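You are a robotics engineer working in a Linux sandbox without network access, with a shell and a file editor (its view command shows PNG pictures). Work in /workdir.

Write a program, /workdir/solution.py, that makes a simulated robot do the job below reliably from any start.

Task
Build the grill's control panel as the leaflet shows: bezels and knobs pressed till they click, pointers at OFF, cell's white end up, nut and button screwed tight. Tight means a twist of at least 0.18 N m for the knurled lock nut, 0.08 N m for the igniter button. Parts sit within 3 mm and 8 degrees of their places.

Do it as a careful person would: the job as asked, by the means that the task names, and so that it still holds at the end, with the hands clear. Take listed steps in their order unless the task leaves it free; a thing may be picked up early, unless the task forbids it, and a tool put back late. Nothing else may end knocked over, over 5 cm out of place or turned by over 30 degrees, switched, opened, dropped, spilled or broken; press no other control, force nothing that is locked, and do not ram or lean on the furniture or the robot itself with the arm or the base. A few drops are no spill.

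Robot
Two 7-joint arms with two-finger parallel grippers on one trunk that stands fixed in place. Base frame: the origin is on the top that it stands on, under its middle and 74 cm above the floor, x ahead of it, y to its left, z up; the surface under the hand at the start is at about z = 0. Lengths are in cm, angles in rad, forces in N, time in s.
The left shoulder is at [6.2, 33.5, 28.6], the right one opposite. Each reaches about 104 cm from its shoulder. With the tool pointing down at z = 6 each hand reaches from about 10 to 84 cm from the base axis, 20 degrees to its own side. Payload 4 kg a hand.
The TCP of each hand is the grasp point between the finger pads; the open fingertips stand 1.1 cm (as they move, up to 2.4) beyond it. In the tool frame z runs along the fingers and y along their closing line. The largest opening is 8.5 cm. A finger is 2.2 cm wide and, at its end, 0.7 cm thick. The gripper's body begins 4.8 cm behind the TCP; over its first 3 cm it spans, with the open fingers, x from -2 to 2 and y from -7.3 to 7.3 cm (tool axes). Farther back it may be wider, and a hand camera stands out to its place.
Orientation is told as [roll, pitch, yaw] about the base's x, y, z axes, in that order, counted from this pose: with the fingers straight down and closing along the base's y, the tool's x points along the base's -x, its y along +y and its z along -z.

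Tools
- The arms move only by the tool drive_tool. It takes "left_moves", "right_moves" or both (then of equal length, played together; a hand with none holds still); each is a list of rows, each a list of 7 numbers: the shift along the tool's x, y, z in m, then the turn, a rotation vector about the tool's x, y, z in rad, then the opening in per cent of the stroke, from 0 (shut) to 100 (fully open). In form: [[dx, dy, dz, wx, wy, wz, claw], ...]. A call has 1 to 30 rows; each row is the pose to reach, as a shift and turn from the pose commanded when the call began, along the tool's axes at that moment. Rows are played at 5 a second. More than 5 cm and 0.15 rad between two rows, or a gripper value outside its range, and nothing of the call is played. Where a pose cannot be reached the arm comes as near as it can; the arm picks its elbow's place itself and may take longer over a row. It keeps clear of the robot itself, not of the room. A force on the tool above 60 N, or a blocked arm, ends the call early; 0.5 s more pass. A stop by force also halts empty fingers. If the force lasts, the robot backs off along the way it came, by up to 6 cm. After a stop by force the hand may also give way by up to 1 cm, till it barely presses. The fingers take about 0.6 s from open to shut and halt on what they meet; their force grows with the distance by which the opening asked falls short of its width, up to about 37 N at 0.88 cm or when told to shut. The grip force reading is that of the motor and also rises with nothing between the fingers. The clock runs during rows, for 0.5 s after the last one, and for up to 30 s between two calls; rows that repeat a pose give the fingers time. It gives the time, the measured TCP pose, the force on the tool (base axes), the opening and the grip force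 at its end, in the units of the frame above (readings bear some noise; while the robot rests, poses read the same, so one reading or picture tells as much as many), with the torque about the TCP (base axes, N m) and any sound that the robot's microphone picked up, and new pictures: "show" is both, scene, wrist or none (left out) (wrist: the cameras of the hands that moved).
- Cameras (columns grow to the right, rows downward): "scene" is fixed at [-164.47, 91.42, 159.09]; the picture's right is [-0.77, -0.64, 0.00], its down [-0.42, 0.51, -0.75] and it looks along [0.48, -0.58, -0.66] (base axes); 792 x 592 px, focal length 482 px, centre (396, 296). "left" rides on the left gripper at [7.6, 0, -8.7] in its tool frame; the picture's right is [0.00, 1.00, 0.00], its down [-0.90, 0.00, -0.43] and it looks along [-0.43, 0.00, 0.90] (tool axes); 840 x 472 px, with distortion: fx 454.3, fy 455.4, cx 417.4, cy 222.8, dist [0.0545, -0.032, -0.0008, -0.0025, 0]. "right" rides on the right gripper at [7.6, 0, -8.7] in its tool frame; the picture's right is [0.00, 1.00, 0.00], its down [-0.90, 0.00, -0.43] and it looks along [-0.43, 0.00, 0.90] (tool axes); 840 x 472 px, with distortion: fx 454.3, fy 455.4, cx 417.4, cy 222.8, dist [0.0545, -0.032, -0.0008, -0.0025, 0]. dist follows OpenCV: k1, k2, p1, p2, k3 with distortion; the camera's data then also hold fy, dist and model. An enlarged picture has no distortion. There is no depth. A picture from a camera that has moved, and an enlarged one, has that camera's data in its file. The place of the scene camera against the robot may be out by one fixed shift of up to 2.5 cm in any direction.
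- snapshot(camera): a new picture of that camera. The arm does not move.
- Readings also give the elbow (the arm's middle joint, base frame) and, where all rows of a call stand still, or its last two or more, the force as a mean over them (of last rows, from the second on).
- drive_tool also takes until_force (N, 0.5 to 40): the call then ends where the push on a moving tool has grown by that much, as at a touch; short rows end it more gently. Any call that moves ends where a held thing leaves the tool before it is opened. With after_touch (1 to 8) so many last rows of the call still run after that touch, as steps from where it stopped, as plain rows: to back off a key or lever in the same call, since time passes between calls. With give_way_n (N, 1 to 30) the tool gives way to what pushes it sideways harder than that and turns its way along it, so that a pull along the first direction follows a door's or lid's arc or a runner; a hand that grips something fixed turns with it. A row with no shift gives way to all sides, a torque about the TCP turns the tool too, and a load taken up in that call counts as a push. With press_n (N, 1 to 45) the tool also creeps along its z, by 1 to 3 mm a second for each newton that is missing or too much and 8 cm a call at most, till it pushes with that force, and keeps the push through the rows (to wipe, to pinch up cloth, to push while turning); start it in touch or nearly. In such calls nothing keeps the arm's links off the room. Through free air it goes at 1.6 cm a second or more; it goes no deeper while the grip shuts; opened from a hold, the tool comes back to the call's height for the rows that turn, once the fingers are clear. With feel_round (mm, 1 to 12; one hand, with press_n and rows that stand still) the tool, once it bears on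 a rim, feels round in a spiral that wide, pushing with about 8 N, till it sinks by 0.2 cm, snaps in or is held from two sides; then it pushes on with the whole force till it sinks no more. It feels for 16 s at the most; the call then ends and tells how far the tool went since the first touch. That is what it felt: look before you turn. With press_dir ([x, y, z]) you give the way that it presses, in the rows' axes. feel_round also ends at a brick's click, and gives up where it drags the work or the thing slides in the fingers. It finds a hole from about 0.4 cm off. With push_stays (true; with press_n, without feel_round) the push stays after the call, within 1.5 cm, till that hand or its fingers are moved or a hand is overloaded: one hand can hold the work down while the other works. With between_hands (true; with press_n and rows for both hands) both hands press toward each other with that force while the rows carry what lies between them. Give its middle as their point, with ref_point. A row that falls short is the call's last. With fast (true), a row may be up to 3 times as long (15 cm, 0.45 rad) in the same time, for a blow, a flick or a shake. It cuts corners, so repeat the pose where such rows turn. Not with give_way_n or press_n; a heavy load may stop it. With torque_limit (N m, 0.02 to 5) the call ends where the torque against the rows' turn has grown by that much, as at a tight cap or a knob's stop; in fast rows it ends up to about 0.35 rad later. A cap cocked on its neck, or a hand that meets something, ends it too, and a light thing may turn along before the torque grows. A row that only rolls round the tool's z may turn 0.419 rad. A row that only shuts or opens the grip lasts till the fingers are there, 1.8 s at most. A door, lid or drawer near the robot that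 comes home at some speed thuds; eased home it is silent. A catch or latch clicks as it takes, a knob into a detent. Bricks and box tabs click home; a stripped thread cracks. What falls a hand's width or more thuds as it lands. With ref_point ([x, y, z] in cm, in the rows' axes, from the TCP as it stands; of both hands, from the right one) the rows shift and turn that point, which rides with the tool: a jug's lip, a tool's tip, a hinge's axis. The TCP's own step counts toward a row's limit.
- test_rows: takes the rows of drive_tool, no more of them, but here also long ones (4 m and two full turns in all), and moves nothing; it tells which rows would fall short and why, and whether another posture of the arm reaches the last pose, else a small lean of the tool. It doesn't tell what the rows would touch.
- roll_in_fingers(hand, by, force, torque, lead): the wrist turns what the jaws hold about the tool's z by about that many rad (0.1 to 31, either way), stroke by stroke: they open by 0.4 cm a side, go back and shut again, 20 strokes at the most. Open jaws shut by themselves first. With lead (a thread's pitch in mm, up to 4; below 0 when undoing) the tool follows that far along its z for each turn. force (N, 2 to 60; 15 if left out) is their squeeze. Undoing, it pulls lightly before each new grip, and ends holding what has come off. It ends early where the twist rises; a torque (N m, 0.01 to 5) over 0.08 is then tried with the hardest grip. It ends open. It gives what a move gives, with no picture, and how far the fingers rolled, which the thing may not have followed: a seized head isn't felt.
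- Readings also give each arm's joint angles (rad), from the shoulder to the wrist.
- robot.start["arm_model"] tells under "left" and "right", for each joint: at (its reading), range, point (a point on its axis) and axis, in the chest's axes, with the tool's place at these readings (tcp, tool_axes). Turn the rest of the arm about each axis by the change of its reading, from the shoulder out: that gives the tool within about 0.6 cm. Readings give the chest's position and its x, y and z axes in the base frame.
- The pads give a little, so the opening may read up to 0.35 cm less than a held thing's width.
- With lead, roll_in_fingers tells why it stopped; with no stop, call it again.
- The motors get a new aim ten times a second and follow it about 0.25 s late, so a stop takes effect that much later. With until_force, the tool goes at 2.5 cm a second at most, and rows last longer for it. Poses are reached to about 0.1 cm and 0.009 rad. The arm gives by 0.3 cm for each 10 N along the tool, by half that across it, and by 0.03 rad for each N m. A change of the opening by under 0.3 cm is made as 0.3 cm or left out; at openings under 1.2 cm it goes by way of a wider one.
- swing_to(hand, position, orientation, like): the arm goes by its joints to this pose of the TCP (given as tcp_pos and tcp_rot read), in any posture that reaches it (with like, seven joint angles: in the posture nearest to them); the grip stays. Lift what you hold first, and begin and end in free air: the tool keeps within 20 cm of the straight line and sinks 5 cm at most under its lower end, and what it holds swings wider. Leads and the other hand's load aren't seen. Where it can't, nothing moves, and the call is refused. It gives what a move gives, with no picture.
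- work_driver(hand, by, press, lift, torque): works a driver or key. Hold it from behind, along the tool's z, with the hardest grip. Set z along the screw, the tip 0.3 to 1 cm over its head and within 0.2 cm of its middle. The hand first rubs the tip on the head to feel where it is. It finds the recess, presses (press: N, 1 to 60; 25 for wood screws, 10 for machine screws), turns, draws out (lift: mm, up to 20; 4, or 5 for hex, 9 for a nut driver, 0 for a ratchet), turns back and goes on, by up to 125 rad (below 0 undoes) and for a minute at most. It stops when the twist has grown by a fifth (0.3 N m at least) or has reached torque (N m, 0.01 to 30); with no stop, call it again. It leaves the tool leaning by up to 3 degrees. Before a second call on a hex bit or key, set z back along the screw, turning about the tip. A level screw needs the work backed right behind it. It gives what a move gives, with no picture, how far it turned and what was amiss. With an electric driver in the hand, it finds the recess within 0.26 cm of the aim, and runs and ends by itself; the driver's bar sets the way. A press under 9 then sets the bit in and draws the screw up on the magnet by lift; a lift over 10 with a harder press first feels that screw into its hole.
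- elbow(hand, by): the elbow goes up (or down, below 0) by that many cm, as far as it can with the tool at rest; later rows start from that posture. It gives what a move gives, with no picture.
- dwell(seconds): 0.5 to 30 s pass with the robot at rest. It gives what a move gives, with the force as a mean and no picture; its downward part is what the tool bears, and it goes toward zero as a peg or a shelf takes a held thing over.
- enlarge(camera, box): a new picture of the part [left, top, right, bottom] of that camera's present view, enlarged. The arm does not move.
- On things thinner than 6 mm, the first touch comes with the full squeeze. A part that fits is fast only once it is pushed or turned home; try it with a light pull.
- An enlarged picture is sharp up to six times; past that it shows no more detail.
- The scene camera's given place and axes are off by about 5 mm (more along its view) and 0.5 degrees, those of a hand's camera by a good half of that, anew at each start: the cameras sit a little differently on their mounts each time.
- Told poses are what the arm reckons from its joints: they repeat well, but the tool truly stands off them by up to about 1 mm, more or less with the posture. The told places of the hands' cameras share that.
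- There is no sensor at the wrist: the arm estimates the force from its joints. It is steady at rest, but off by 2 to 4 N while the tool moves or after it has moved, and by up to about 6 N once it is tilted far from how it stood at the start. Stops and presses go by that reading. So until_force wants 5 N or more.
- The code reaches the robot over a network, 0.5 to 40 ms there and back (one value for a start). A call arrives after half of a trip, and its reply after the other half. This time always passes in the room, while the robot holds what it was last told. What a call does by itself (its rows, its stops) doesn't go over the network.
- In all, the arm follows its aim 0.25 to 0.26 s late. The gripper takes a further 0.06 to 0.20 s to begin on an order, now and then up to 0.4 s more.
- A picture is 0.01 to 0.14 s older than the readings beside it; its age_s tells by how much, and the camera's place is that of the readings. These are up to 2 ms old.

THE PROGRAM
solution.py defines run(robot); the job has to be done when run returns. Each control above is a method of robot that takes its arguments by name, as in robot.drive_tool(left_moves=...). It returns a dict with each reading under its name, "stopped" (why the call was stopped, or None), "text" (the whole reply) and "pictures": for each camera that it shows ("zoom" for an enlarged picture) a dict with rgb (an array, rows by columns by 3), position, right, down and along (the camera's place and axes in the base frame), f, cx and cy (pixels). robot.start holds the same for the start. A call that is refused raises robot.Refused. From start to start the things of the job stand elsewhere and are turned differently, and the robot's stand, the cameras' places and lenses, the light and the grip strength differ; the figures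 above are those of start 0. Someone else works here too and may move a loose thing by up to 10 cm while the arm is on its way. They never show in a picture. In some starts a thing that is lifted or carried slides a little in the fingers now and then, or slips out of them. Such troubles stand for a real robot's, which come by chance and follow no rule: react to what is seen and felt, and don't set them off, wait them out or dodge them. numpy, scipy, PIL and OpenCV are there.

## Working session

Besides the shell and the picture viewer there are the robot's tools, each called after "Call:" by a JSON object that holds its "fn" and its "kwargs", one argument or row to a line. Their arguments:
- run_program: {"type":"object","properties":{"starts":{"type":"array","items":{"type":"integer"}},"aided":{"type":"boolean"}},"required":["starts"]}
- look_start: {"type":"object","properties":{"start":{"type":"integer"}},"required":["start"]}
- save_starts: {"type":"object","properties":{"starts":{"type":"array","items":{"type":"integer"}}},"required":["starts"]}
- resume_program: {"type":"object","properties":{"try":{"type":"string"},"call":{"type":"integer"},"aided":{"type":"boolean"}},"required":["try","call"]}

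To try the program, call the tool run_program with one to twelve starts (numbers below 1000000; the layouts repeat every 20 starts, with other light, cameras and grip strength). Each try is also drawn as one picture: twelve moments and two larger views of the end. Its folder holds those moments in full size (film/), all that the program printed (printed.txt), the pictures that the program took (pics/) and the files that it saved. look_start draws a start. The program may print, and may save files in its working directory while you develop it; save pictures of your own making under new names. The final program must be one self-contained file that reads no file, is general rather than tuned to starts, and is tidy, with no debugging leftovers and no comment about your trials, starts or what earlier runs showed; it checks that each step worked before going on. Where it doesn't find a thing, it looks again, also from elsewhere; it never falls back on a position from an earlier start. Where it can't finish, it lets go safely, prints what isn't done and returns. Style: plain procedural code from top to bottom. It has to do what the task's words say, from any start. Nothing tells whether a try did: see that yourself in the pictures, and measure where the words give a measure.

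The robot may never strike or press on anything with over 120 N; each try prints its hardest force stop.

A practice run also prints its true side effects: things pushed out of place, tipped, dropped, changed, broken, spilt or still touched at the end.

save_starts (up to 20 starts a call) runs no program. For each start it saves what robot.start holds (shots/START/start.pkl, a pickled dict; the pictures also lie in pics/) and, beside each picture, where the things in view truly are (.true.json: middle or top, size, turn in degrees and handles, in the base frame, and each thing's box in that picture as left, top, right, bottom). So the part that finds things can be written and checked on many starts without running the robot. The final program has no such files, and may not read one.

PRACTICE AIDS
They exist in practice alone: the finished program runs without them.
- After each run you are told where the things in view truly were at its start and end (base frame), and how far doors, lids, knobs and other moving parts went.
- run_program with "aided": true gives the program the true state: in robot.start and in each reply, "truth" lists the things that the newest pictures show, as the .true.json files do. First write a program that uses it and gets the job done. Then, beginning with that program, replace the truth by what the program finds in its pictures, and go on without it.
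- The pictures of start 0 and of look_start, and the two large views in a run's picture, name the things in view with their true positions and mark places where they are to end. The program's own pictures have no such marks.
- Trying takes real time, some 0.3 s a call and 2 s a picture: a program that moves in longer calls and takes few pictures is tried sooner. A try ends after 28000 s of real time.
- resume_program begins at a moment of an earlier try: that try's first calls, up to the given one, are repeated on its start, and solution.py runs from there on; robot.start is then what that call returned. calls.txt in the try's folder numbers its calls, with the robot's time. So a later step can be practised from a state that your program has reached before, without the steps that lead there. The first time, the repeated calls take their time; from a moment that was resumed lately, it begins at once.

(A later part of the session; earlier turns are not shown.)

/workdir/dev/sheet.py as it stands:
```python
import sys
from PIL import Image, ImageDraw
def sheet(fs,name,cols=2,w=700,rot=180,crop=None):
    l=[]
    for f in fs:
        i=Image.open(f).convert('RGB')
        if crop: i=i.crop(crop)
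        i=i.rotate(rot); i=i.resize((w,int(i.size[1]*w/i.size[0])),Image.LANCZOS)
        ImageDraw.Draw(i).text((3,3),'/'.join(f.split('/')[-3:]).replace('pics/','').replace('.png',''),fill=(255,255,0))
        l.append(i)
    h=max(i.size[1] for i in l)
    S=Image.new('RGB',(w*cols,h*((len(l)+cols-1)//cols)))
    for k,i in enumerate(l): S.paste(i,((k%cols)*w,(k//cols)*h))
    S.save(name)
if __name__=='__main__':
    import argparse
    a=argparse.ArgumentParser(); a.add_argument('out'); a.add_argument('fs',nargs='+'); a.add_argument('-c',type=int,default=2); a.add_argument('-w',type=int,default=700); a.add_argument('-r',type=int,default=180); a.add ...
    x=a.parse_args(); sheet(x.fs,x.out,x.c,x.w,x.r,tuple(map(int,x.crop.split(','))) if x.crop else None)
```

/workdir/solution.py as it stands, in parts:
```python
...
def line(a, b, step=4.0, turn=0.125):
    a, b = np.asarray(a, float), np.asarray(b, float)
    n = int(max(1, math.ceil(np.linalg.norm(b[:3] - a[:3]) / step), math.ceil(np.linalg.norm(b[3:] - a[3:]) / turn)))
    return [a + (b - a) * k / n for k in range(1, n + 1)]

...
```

Call:
{"fn": "run_program", "kwargs": {
  "starts": [0]
}}

```text
start 0: the program ran to its end; ended at 38 s after 45 calls; force stops 0; side effects: none; picture: runs/014_start0/film.png
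truly, at the start (base frame, cm): control panel middle [44.8, 14.2, 1.7], turned -91.0 degrees; gas valve middle [34.7, 51.9, 3.2], turned 19.0 degrees; gas valve middle [50.4, 48.1, 3.2], turned -5.0 degrees; gas valve middle [18.3, 10.2, 3.2], turned -55.0 degrees; igniter module middle [45.6, 60.6, 3.7], turned -57.0 degrees; igniter cell middle [32.1, 46.3, 2.5], turned -71.0 degrees; knob bezel middle [12.5, -13.5, 0.7], turned 109.0 degrees; control knob middle [13.0, -26.5, 1.6], turned -4.0 degrees; knob bezel middle [33.2, -17.0, 0.7], turned -22.0 degrees; control knob middle [23.3, -31.9, 1.6], turned -48.0 degrees; knob bezel middle [47.4, -16.0, 0.7], turned 174.0 degrees; control knob middle [37.1, -25.6, 1.6], turned 62.0 degrees; knob bezel middle [65.5, -10.8, 0.7], turned 107.0 degrees; control knob middle [54.6, -24.3, 1.6], turned 93.0 degrees; knurled lock nut middle [61.3, 47.4, 0.5], turned 168.0 degrees; igniter button middle [58.4, 53.8, 1.3], turned 147.0 degrees
truly, at the end (base frame, cm): control panel middle [44.8, 14.2, 1.7], turned -91.0 degrees; gas valve middle [34.7, 51.9, 3.2], turned 19.0 degrees; gas valve middle [50.4, 48.1, 3.2], turned -5.0 degrees; gas valve middle [18.3, 10.2, 3.2], turned -55.0 degrees; igniter module middle [45.6, 60.6, 3.7], turned -57.0 degrees; igniter cell middle [32.1, 46.3, 2.5], turned -71.0 degrees; knob bezel middle [12.5, -13.5, 0.7], turned 109.0 degrees; control knob middle [13.0, -26.5, 1.6], turned -4.0 degrees; knob bezel middle [33.2, -17.0, 0.7], turned -22.0 degrees; control knob middle [23.3, -31.9, 1.6], turned -48.0 degrees; knob bezel middle [47.4, -16.0, 0.7], turned 174.0 degrees; control knob middle [37.1, -25.6, 1.6], turned 62.0 degrees; knob bezel middle [65.5, -10.8, 0.7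], turned 107.0 degrees; control knob middle [54.6, -24.3, 1.6], turned 93.0 degrees; knurled lock nut middle [61.3, 47.4, 0.5], turned 168.0 degrees; igniter button middle [58.4, 53.8, 1.3], turned 147.0 degrees
```

```bash
cd /workdir; cut -c1-420 runs/014_start0/log.txt
```

```text
{} {'slides': [False, False, False, False, False, False, False], 'tcp': [48.97, 39.23, 0.71], 'tool_axes': [[-1.0, -0.0005, -0.0001], [-0.0005, 1.0, 0.0011], [0.0001, 0.0011, -1.0]]}
left [32.   39.68 40.    6.28  0.    0.  ] err [-0.05  0.02 -0.02  0.   -0.    0.  ] [0.665, -0.192, 0.737, 1.686, 0.129, 1.595, -3.075] t 2.0
swing left [32.   45.   40.    1.57  0.    0.  ] [32.02 45.   40.    1.57 -0.    0.  ] [-0.325, -0.068, 0.098, 1.627, 0.01, 1.583, 1.991] None 17.2
right [ 32.   -25.39  40.     6.28   0.     0.  ] err [0.07 0.07 0.01 0.   0.   0.  ] [0.36, -0.103, 0.066, 1.656, 0.007, 1.588, 2.848] t 20.1
swing right [ 32.   -45.    40.    -1.57   0.     0.  ] [ 32.02 -44.94  39.99   4.71   0.    -0.  ] [-0.295, -0.07, 0.127, 1.627, 0.009, 1.585, 1.99] None 23.2
swing left [14.   62.   40.    4.44  0.    0.  ] [14.04 61.96 39.96  4.44  0.    0.  ] [-1.131, -0.038, 0.166, 1.6, 0.005, 1.58, -0.005] None 29.7
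swing right [30.    0.   30.    4.14  0.    0.  ] [ 2.998e+01 -2.000e-02  2.996e+01  4.140e+00 -0.000e+00  0.000e+00] [0.894, 0.257, -0.061, 1.583, 0.017, 1.306, 0.044] None 36.7
{'stopped': None, 'text': 'every row is in reach', 'every row is in reach': '', 'pictures': {}}
30 10 3.14 0.25 every row is in reach
30 10 4.14 0.07 every row is in reach
30 10 4.71 0.06 every row is in reach
14 0 3.14 0.08 every row is in reach
14 0 4.14 0.06 every row is in reach
14 0 4.71 0.07 every row is in reach
11 0 3.14 0.08 every row is in reach
11 0 4.14 0.06 every row is in reach
11 0 4.71 0.07 every row is in reach
9 0 3.14 0.07 every row is in reach
9 0 4.14 0.24 right hand would fall short: row 3 (row 3: the arm would meet the robot's body; short by 2.1 cm and 0.0 rad; no clear posture reaches the last pose from here; it does with the tool turned by [0.279, 0.436, 0.0] rad about the base axes)
9 0 4.71 0.25 right hand would fall short: row 3 (row 3: the arm would meet the robot's body; short by 3.4 cm and 0.0 rad; no clear posture reaches the last pose from here; it does with the tool turned by [0.0, 0.524, 0.0] rad about the base axes)
12 8 3.14 0.07 every row is in reach
12 8 4.14 0.07 every row is in reach
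12 8 4.71 0.07 every row is in reach
8 8 3.14 0.07 every row is in reach
8 8 4.14 0.07 every row is in reach
8 8 4.71 0.07 every row is in reach
4 8 3.14 0.3 right hand would fall short: row 3 (row 3: the arm would meet the robot's body; short by 2.1 cm and 0.0 rad; no clear posture reaches the last pose from here; it does with the tool turned by [-0.524, 0.0, 0.0] rad about the base axes)
4 8 4.14 0.07 every row is in reach
4 8 4.71 0.07 every row is in reach
7 15 3.14 0.07 every row is in reach
7 15 4.14 0.06 every row is in reach
7 15 4.71 0.07 every row is in reach
7 20 3.14 0.08 every row is in reach
7 20 4.14 0.27 right hand would fall short: row 2, 3 (row 2: the arm would meet the other arm; short by 3.2 cm and 0.0 rad; no clear posture reaches the last pose from here; it does with the tool turned by [0.14, 0.227, 0.0] rad about the base axes)
7 20 4.71 0.24 right hand would fall short: row 2, 3 (row 2: the arm would meet the other arm; short by 7.2 cm and 0.0 rad; no clear posture reaches the last pose from here; it does with the tool turned by [0.192, 0.192, 0.0] rad about the base axes)
7 24 3.14 0.27 right hand would fall short: row 2, 3 (row 2: the arm would meet the other arm; short by 7.6 cm and 0.0 rad; no clear posture reaches the last pose from here)
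7 24 4.14 0.29 right hand would fall short: row 2, 3 (row 2: the arm would meet the other arm; short by 10.8 cm and 0.0 rad; no clear posture reaches the last pose from here; it does with the tool turned by [0.279, 0.436, 0.0] rad about the base axes)
7 24 4.71 0.27 right hand would fall short: row 2, 3 (row 2: the arm would meet the other arm; short by 8.2 cm and 0.0 rad; no clear posture reaches the last pose from here; it does with the tool turned by [0.524, 0.0, 0.0] rad about the base axes)
14 27 3.14 0.3 right hand would fall short: row 2, 3 (row 2: the arm would meet the other arm; short by 3.5 cm and 0.0 rad; no clear posture reaches the last pose from here; it does with the tool turned by [0.262, 0.0, 0.0] rad about the base axes)
14 27 4.14 0.27 right hand would fall short: row 2, 3 (row 2: the arm would meet the other arm; short by 6.2 cm and 0.0 rad; no clear posture reaches the last pose from here)
14 27 4.71 0.29 right hand would fall short: row 2, 3 (row 2: the arm would meet the other arm; short by 4.7 cm and 0.0 rad; no clear posture reaches the last pose from here; it does with the tool turned by [0.192, 0.192, 0.0] rad about the base axes)
18 33 3.14 0.07 every row is in reach
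18 33 4.14 0.25 every row is in reach
18 33 4.71 0.3 right hand would fall short: row 2, 3 (row 2: the arm would meet the other arm; short by 2.9 cm and 0.0 rad; no clear posture reaches the last pose from here; it does with the tool turned by [0.367, 0.367, 0.0] rad about the base axes)
15 40 3.14 0.49 right hand would fall short: row 1, 2, 3 (row 1: joint 4 at its end (1 is at the shoulder); short by 7.1 cm and 0.157 rad; no clear posture reaches the last pose from here; it does with the tool turned by [0.367, 0.367, 0.0] rad about the base axes)
15 40 4.14 0.46 right hand would fall short: row 1, 2, 3 (row 1: joint 4 at its end (1 is at the shoulder); short by 7.1 cm and 0.0 rad; no clear posture reaches the last pose from here; it does with the tool turned by [0.279, 0.436, 0.0] rad about the base axes)
15 40 4.71 0.42 right hand would fall short: row 1, 2, 3 (row 1: joint 4 at its end (1 is at the shoulder); short by 7.1 cm and 0.105 rad; no clear posture reaches the last pose from here)
```

```bash
mkdir -p /workdir/src && cd /workdir
cat > src/a_head.py <<'E'
"""Builds the grill's control panel on its jig, in the leaflet's order.

Lengths are in cm, angles in rad. A tool pose is (x, y, z, yaw, pitch); the pitch is about the closing line.
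"""
import math

import cv2
import numpy as np
from scipy import ndimage
from scipy.spatial.distance import cdist
from scipy.spatial.transform import Rotation
import pickle, os, json, time  # dev
LOG = open('log.txt', 'w')  # dev
def log(*a): print(f"[{world['now']['clock']:.0f}]" if 'now' in world else '', *[np.round(v, 3).tolist() if isinstance(v, (np.ndarray, float, np.floating)) else v for v in a], file=LOG, flush=True)  # dev

TAU = 2 * math.pi
SIDE = {'left': 1, 'right': -1}
OTHER = {'left': 'right', 'right': 'left'}
FULL_OPENING = 8.5
WRIST = 31.0
UPPER_ARM, FOREARM = 42.1, 31.4
HIGH = 40.0

world = {}
E
cat > src/b_motion.py <<'E'


# ---------------------------------------------------------------- the arms

def wrap(angle):
    return (angle + math.pi) % TAU - math.pi


def turned(yaw=0.0, pitch=0.0, roll=0.0):
    return Rotation.from_euler('xyz', [roll, pitch, yaw]).as_matrix()


def tool_axes(pose):
    return turned(*pose[3:]) * [-1.0, 1.0, -1.0]


def heading(yaw):
    return np.array([math.cos(yaw), math.sin(yaw)])


def fingertip(opening):
    """How far the fingertips stand beyond the TCP."""
    return math.sqrt(5.71 ** 2 - (opening / 2 - 0.49) ** 2) - 3.2


def shoulder(hand):
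    return np.array(world['shoulders'][hand])


def wrist(hand, pose):
    """The wrist's place, counted from the shoulder."""
    lean = WRIST * math.sin(pose[4]) * heading(pose[3])
    return np.array([pose[0] + lean[0], pose[1] + lean[1], pose[2] + WRIST * math.cos(pose[4])]) - shoulder(hand)


def azimuth(hand, pose):
    x, y, _ = wrist(hand, pose)
    return math.atan2(y, x)


def wound(hand, pose):
    """The same pose, its yaw counted so that the last joint stays within its range."""
    pose = np.array(pose, float)
    pose[3] = azimuth(hand, pose) + (pose[3] - azimuth(hand, pose)) % TAU
    return pose


def note(reply):
    if 'left_tcp_pos' in reply:
        world['now'] = reply
    return reply


def reading(hand, name):
    return world['now'][hand + '_' + name]


def measured(hand):
    """The tool's (x, y, z, yaw, pitch, roll), its yaw counted as the wrist is wound."""
    roll, pitch, yaw = reading(hand, 'tcp_rot')
    pose = np.array([*reading(hand, 'tcp_pos'), yaw, pitch, roll], float)
    joints = reading(hand, 'joint angles')
    about = azimuth(hand, pose) + math.pi - SIDE[hand] * (joints[6] + joints[4] * math.cos(joints[5]))
    pose[3] = about + wrap(yaw - about)
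    return pose


def here(hand):
    return measured(hand)[:5]


def raised(pose, by):
    return np.array(pose, float) + [0, 0, by, 0, 0]


def rows_to(hand, poses, opening):
    now = measured(hand)
    axes = tool_axes(now)
    claw = min(100.0, 100 * opening / FULL_OPENING)
    return {hand + '_moves': [[*(axes.T @ (pose[:3] - now[:3]) / 100).tolist(),
                               *Rotation.from_matrix(axes.T @ tool_axes(pose)).as_rotvec().tolist(), claw]
                              for pose in np.array(poses, float)]}


def in_steps(start, poses, step):
    steps = []
    for end in np.array(poses, float):
        change = end - start
        count = math.ceil(max(np.linalg.norm(change[:3]) / step, np.linalg.norm(change[3:]) / 0.12, 1e-6))
        steps += [start + change * k / count for k in range(1, count + 1)]
        start = end
    return steps


def move(robot, hand, poses, opening, step=3.5, **options):
    """Goes through the poses in straight lines; False if something stopped the hand."""
    steps = in_steps(here(hand), poses, step)
    while steps:
        count = min(24, len(steps))
        reply = note(robot.drive_tool(**rows_to(hand, steps[:count], opening), **options))
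        if reply['stopped']:
            log('move stopped', hand, reply['stopped'], here(hand), steps[count - 1])  # dev
            return False
        steps = in_steps(here(hand), steps[count:], 1.3 * step) if steps[count:] else []
    return True


def settle(robot, hand, pose, opening):
    """Takes out what is left between the measured pose and the wanted one."""
    for _ in range(3):
        miss = measured(hand) - [*pose, 0.0]
        if np.abs(miss[:3]).max() < 0.035 and np.abs(wrap(miss[3:])).max() < 0.003:
            break
        move(robot, hand, [pose], opening)
    return np.linalg.norm(here(hand)[:3] - pose[:3]) < 0.3


def natural_joints(hand, pose):
    """The posture with the elbow straight above the line from shoulder to wrist."""
    reach = wrist(hand, pose)
    length = np.linalg.norm(reach)
    bend = math.acos(np.clip((length ** 2 - UPPER_ARM ** 2 - FOREARM ** 2) / (2 * UPPER_ARM * FOREARM), -1, 1))
    lean = math.acos(reach[2] / length) - math.atan2(FOREARM * math.sin(bend), UPPER_ARM + FOREARM * math.cos(bend))
    twist = (pose[3] - azimuth(hand, pose)) % TAU
    return [-SIDE[hand] * azimuth(hand, pose), lean, 0.0, bend, 0.0, math.pi - lean - bend, SIDE[hand] * (math.pi - twist)]


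def swing(robot, hand, pose):
    try:
        note(robot.swing_to(hand=hand, position=[float(v) for v in pose[:3]],
                            orientation=[0.0, float(pose[4]), float(wrap(pose[3]))],
                            like=[float(v) for v in natural_joints(hand, pose)]))
    except robot.Refused as why:
        log('swing refused', hand, np.array(pose), why)  # dev
        return False
    return np.linalg.norm(here(hand)[:3] - pose[:3]) < 1.0


def arc(hand, start, end, z):
    """Poses at height z from one pose to another: nearly straight, but round the shoulder."""
    a, b = wrist(hand, start)[:2], wrist(hand, end)[:2]
    least = min(26.0, np.linalg.norm(a), np.linalg.norm(b))
    count = math.ceil(max(np.linalg.norm(b - a) / 9, abs(end[3] - start[3]) / 0.9, 1))
    poses = []
    for t in np.linspace(0, 1, count + 1):
        yaw, pitch = start[3:] + t * (end[3:] - start[3:])
        turn = azimuth(hand, start) + t * (azimuth(hand, end) - azimuth(hand, start))
        place = shoulder(hand)[:2] + max(least, np.linalg.norm(a + t * (b - a))) * heading(turn)
        poses.append(np.array([*(place - WRIST * math.sin(pitch) * heading(yaw)), z, yaw, pitch]))
    return poses
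E
cat > /tmp/t.py <<'E'


SURVEY = [(20, 62, 0.15), (20, 52, 0.3), (20, 40, 0.445), (22, 24, 0.445), (24, 8, 0.445),
          (47, 6, 0.445), (47, 22, 0.445), (47, 38, 0.445), (47, 50, 0.3), (46, 62, 0.15)]

def parking(hand):
    return wound(hand, [14, 62 * SIDE[hand], HIGH, SIDE[hand] * 1.5 * math.pi, 0])

def run(robot):
    note(robot.start)
    world['shoulders'] = {h: np.array(robot.start['arm_model'][h]['point'][0]) * [1, 1, 0] + robot.start['chest position'] for h in SIDE}
    log(world['shoulders'])
    out = []
    for hand in SIDE:
        s = SIDE[hand]
        h = here(hand)
        move(robot, hand, [[min(h[0], 40), h[1], 38, h[3], 0], [32, h[1] + 0.6 * (40 * s - h[1]), HIGH, h[3], 0]], 8.5)
        swing(robot, hand, [32, 45 * s, HIGH, s * math.pi / 2, 0])
    truth = {}
    def snap(hand, tag):
        r = note(robot.snapshot(camera=hand))
        out.append(dict(hand=hand, tag=tag, pic=r['pictures'][hand], pose=measured(hand), truth=r['truth']))
        for t in r['truth']: truth[t['name']] = t
        log(hand, tag, measured(hand), reading(hand, 'joint angles'))
    for hand in SIDE:
        s = SIDE[hand]
        for x, y, pitch in SURVEY:
            move(robot, hand, [wound(hand, [x, y * s, HIGH, s * math.pi / 2, pitch])], 8.5)
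            snap(hand, 'survey')
        move(robot, hand, arc(hand, here(hand), parking(hand), HIGH), 8.5)
        swing(robot, hand, parking(hand))
    px, py, _ = truth['control panel']['centre']
    for hand in SIDE:
        x, y = min(((px - 14.8, py + d) for d in (-12, -8.5, 0, 8.5, 12)), key=lambda p: abs(np.linalg.norm(np.array(p) - shoulder(hand)[:2]) - 42))
        az = azimuth(hand, [x, y, 0, 0, 0])
        first = True
        for k, u in enumerate(np.linspace(0.7, TAU - 0.7, 6)):
            pose = np.array([x, y, (19, 12)[k % 2], az + u, 0])
            if first:
                move(robot, hand, arc(hand, here(hand), pose, 30), 8.5)
                swing(robot, hand, raised(pose, 6))
                first = False
            move(robot, hand, [pose], 8.5)
            snap(hand, 'calib')
        move(robot, hand, [raised(here(hand), 15)] + arc(hand, here(hand), parking(hand), HIGH), 8.5)
    for o in out:
        o['pic'] = dict(o['pic'], rgb=cv2.imencode('.png', o['pic']['rgb'])[1])
    pickle.dump(out, open('views.pkl', 'wb'))
E
cat src/a_head.py src/b_motion.py /tmp/t.py > solution.py; df -h /workdir | tail -1; du -sh runs
```

```text
/dev/vda        252G  2.2G   80G   3% /
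648M	runs
```

Call:
{"fn": "run_program", "kwargs": {
  "starts": [14,17],
  "aided": true
}}

```text
start 14: the program ran to its end; ended at 135 s after 86 calls; force stops 0; side effects: none; picture: runs/015_start14/film.png
truly, at the start (base frame, cm): control panel middle [35.9, -13.9, 1.7], turned -88.0 degrees; gas valve middle [49.1, 9.1, 3.2], turned 168.0 degrees; igniter module middle [45.7, 16.4, 3.7], turned -156.0 degrees; knob bezel middle [-2.8, -51.7, 0.7], turned -84.0 degrees; control knob middle [5.0, -63.8, 1.6], turned -52.0 degrees; knob bezel middle [23.2, -47.3, 0.7], turned -99.0 degrees; control knob middle [14.4, -47.9, 1.6], turned -116.0 degrees; knob bezel middle [32.2, -43.8, 0.7], turned -109.0 degrees; control knob middle [29.4, -55.6, 1.6], turned -6.0 degrees; knob bezel middle [41.9, -51.2, 0.7], turned -124.0 degrees; control knob middle [51.0, -54.0, 1.6], turned -32.0 degrees; leaflet middle [54.6, -19.6, 13.3], turned -90.0 degrees
truly, at the end (base frame, cm): control panel middle [35.9, -13.9, 1.7], turned -88.0 degrees; gas valve middle [49.1, 9.1, 3.2], turned 168.0 degrees; knob bezel middle [-2.8, -51.7, 0.7], turned -84.0 degrees; control knob middle [5.0, -63.8, 1.6], turned -52.0 degrees; knob bezel middle [23.2, -47.3, 0.7], turned -99.0 degrees; control knob middle [14.4, -47.9, 1.6], turned -116.0 degrees; knob bezel middle [32.2, -43.8, 0.7], turned -109.0 degrees; control knob middle [29.4, -55.6, 1.6], turned -6.0 degrees; knob bezel middle [41.9, -51.2, 0.7], turned -124.0 degrees; control knob middle [51.0, -54.0, 1.6], turned -32.0 degrees; kebab skewer middle [15.1, 37.1, 9.1], turned -90.0 degrees; spacer sleeve middle [33.5, 67.5, 5.8], turned -90.0 degrees; spit rod middle [33.0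, 50.4, 2.4], turned 0.0 degrees

start 17: the program ran to its end; ended at 143 s after 86 calls; force stops 0; side effects: none; picture: runs/015_start17/film.png
truly, at the start (base frame, cm): control panel middle [39.0, 2.8, 1.7], turned -92.0 degrees; gas valve middle [44.2, 53.2, 3.2], turned 117.0 degrees; gas valve middle [24.3, 44.6, 3.2], turned 62.0 degrees; gas valve middle [31.4, 36.4, 3.2], turned -71.0 degrees; igniter module middle [58.6, 33.0, 3.7], turned -33.0 degrees; igniter cell middle [35.4, 47.0, 2.5], turned -169.0 degrees; knob bezel middle [3.6, -12.7, 0.7], turned 83.0 degrees; control knob middle [1.7, -23.2, 1.6], turned -28.0 degrees; knob bezel middle [19.5, -26.7, 0.7], turned -69.0 degrees; control knob middle [15.1, -35.4, 1.6], turned -126.0 degrees; knob bezel middle [37.1, -28.9, 0.7], turned -110.0 degrees; control knob middle [31.9, -38.9, 1.6], turned -56.0 degrees; knob bezel middle [53.4, -23.8, 0.7], turned -77.0 degrees; control knob middle [46.0, -30.5, 1.6], turned 4.0 degrees; knurled lock nut middle [50.6, 35.2, 0.5], turned -137.0 degrees; igniter button middle [40.6, 32.9, 1.3], turned -93.0 degrees
truly, at the end (base frame, cm): control panel middle [39.0, 2.8, 1.7], turned -92.0 degrees; gas valve middle [44.2, 53.2, 3.2], turned 117.0 degrees; gas valve middle [24.3, 44.6, 3.2], turned 62.0 degrees; knob bezel middle [3.6, -12.7, 0.7], turned 83.0 degrees; control knob middle [1.7, -23.2, 1.6], turned -28.0 degrees; knob bezel middle [19.5, -26.7, 0.7], turned -69.0 degrees; control knob middle [15.1, -35.4, 1.6], turned -126.0 degrees; knob bezel middle [37.1, -28.9, 0.7], turned -110.0 degrees; control knob middle [31.9, -38.9, 1.6], turned -56.0 degrees; knob bezel middle [53.4, -23.8, 0.7], turned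 -77.0 degrees; control knob middle [46.0, -30.5, 1.6], turned 4.0 degrees; igniter button middle [40.6, 32.9, 1.3], turned -93.0 degrees; kebab skewer middle [20.1, 66.1, 9.1], turned -90.0 degrees; smoking chips carton middle [16.5, -66.0, 0.8], turned 5.0 degrees; rub tin middle [2.5, -65.5, 0.8], turned -6.0 degrees
```

```bash
cd /workdir; cut -c1-200 runs/015_start14/log.txt; grep -h "stopped\|refused" runs/015*/log.txt; python3 dev/sheet.py /tmp/a.png $(ls runs/015_start14/pics/*_left.png runs/015_start14/pics/*_right.png | grep -v 000_ | sort | head -20) -w 480 -r 0 -c 4
```

```text
[0] {'left': array([ 6.  , 33.  , 28.57]), 'right': array([  6.  , -33.  ,  28.57])}
[16] left survey [20.1, 61.95, 40.01, 1.566, 0.147, 0.002] [-0.738, 0.115, 0.506, 1.459, -0.101, 1.721, 2.813]
[18] left survey [20.05, 52.0, 40.08, 1.573, 0.3, 0.0] [-0.667, -0.012, 0.443, 1.614, -0.131, 1.806, 2.665]
[20] left survey [19.96, 40.05, 40.04, 1.573, 0.449, 0.0] [-0.576, -0.176, 0.321, 1.806, -0.234, 1.848, 2.426]
[21] left survey [21.88, 23.97, 39.98, 1.573, 0.445, 0.002] [-0.478, -0.363, -0.115, 1.93, -0.459, 1.73, 1.904]
[23] left survey [23.97, 8.01, 40.0, 1.569, 0.441, 0.002] [-0.489, -0.335, -0.679, 1.838, -0.644, 1.503, 1.428]
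[25] left survey [47.03, 6.04, 40.18, 1.567, 0.45, -0.004] [-0.239, 0.398, -0.873, 1.297, -0.079, 1.333, 1.028]
[27] left survey [47.02, 21.9, 39.89, 1.571, 0.447, 0.004] [-0.654, 0.342, -0.871, 1.37, -0.18, 1.47, 1.407]
[29] left survey [46.96, 38.07, 40.14, 1.569, 0.449, -0.003] [-0.929, 0.435, -0.834, 1.239, -0.127, 1.66, 1.698]
[30] left survey [46.91, 49.98, 40.02, 1.573, 0.295, 0.002] [-0.956, 0.513, -0.754, 1.047, 0.059, 1.782, 1.836]
[31] left survey [46.0, 62.0, 39.98, 1.572, 0.153, 0.0] [-0.981, 0.606, -0.677, 0.838, 0.234, 1.862, 2.016]
[41] right survey [19.97, -62.02, 39.96, 4.716, 0.157, 0.003] [-0.688, 0.124, 0.585, 1.459, -0.119, 1.728, 2.84]
[42] right survey [20.1, -51.93, 39.95, 4.711, 0.295, -0.005] [-0.593, -0.017, 0.504, 1.621, -0.124, 1.801, 2.653]
[44] right survey [20.0, -39.99, 40.02, 4.71, 0.443, -0.002] [-0.504, -0.187, 0.37, 1.81, -0.225, 1.841, 2.402]
[45] right survey [21.99, -24.03, 40.03, 4.712, 0.448, 0.0] [-0.41, -0.361, -0.073, 1.93, -0.452, 1.716, 1.88]
[47] right survey [24.07, -8.01, 40.13, 4.71, 0.445, -0.002] [-0.401, -0.312, -0.634, 1.838, -0.621, 1.475, 1.388]
[49] right survey [47.0, -6.11, 40.13, 4.71, 0.449, 0.0] [-0.201, 0.377, -0.794, 1.3, -0.12, 1.339, 1.058]
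[52] right survey [47.06, -21.89, 40.02, 4.712, 0.447, 0.003] [-0.599, 0.314, -0.768, 1.372, -0.227, 1.475, 1.447]
[53] right survey [46.98, -38.07, 40.08, 4.714, 0.443, 0.002] [-0.871, 0.408, -0.726, 1.241, -0.169, 1.665, 1.74]
[55] right survey [47.06, -49.96, 39.97, 4.714, 0.299, 0.002] [-0.908, 0.494, -0.648, 1.047, 0.005, 1.78, 1.88]
[56] right survey [46.04, -61.97, 39.99, 4.716, 0.15, -0.002] [-0.941, 0.59, -0.576, 0.836, 0.18, 1.857, 2.056]
[80] left calib [21.08, -5.4, 18.96, -0.497, -0.003, -0.005] [1.141, 0.374, -0.068, 1.803, 0.03, 0.96, 2.419]
[83] left calib [21.09, -5.39, 12.0, 0.487, -0.002, 0.0] [1.312, 0.485, 0.164, 1.902, -0.108, 0.761, 1.566]
[85] left calib [21.15, -5.36, 19.01, 1.457, 0.003, 0.002] [1.527, 0.387, 0.459, 1.815, -0.206, 0.984, 0.702]
[88] left calib [21.07, -5.42, 11.95, 2.435, -0.004, -0.005] [1.648, 0.546, 0.646, 1.911, -0.431, 0.833, -0.066]
[90] left calib [21.08, -5.41, 19.08, 3.409, -0.005, 0.003] [1.881, 0.508, 1.007, 1.826, -0.49, 1.08, -0.956]
[92] left calib [21.2, -5.36, 12.01, 4.386, 0.005, 0.007] [1.934, 0.735, 1.157, 1.925, -0.789, 1.03, -1.665]
[108] swing refused right [21.1, -1.9, 25.0, 1.819, 0.0] it found no way there; nothing moved
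[110] right calib [21.06, -1.87, 19.09, 1.82, -0.003, 0.0] [-1.168, -0.499, -1.864, 1.977, -0.552, 1.077, -1.772]
[112] right calib [21.05, -1.86, 11.93, 2.796, -0.003, -0.003] [-1.443, -0.501, -2.265, 2.094, -0.552, 0.789, -0.826]
[115] right calib [21.15, -1.85, 19.03, 3.77, 0.0, 0.0] [-1.511, -0.304, -2.416, 1.983, -0.248, 0.942, -0.152]
[117] right calib [21.1, -1.94, 11.93, 4.756, -0.005, -0.002] [-1.721, -0.41, -2.658, 2.096, -0.288, 0.705, 0.864]
[120] right calib [21.07, -1.91, 19.09, 5.719, -0.003, 0.007] [-1.658, -0.265, -2.615, 1.995, -0.164, 0.916, 1.705]
[122] right calib [21.06, -1.9, 11.93, 6.7, 0.005, -0.004] [-1.789, -0.398, -2.749, 2.098, -0.232, 0.693, 2.752]
[108] swing refused right [21.1, -1.9, 25.0, 1.819, 0.0] it found no way there; nothing moved
```

View /tmp/a.png

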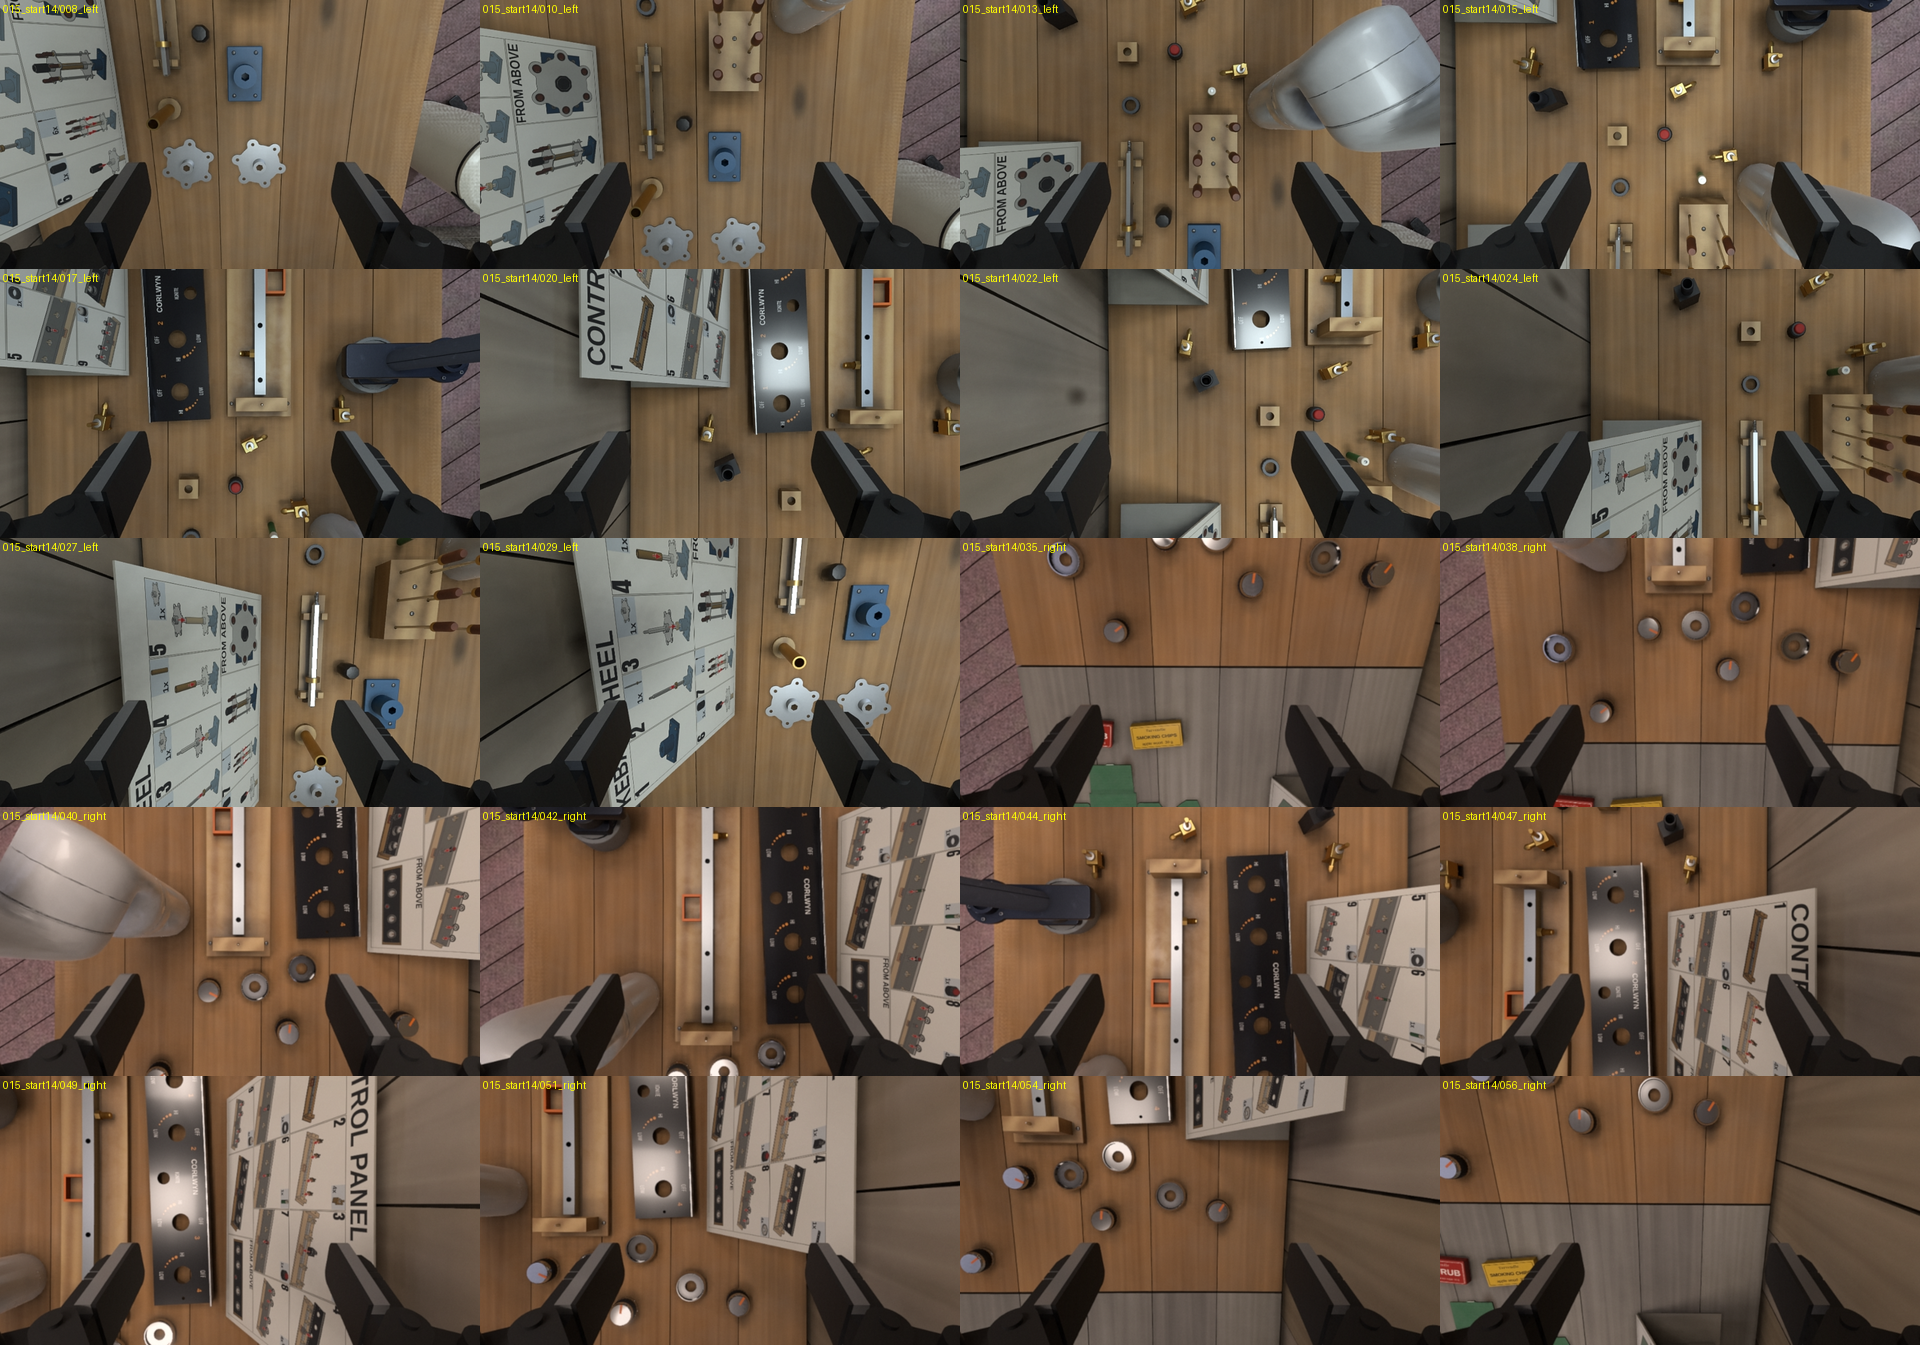

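```bash
cd /workdir; python3 - <<'E'
s=open('/tmp/t.py').read()
s=s.replace("""        move(robot, hand, arc(hand, here(hand), parking(hand), HIGH), 8.5)
        swing(robot, hand, parking(hand))
""","""        swing(robot, hand, parking(hand))
""")
s=s.replace("""                move(robot, hand, arc(hand, here(hand), pose, 30), 8.5)
                swing(robot, hand, raised(pose, 6))
                first = False
            move(robot, hand, [pose], 8.5)
""","""                swing(robot, hand, wound(hand, [45, 17 * SIDE[hand], 30, math.pi, 0]))
                log('ready', reading(hand, 'joint angles'))
                move(robot, hand, arc(hand, here(hand), pose, 30), 8.5)
                first = False
            move(robot, hand, [pose], 8.5)
            log('before', measured(hand), reading(hand, 'joint angles'), reading(hand, 'elbow'))
            try:
                r = note(robot.elbow(hand=hand, by=10))
                log('elbow', reading(hand, 'elbow'), r['stopped'], [l for l in r['text'].split('\\n') if 'elbow' in l and '_elbow' not in l])
            except robot.Refused as why:
                log('elbow refused', why)
""")
s=s.replace("move(robot, hand, [raised(here(hand), 15)] + arc(hand, here(hand), parking(hand), HIGH), 8.5)","move(robot, hand, [raised(here(hand), 20)], 8.5)\n        swing(robot, hand, parking(hand))")
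open('/tmp/t.py','w').write(s)
E
cat src/a_head.py src/b_motion.py /tmp/t.py > solution.py
```

```text
(no output)
```

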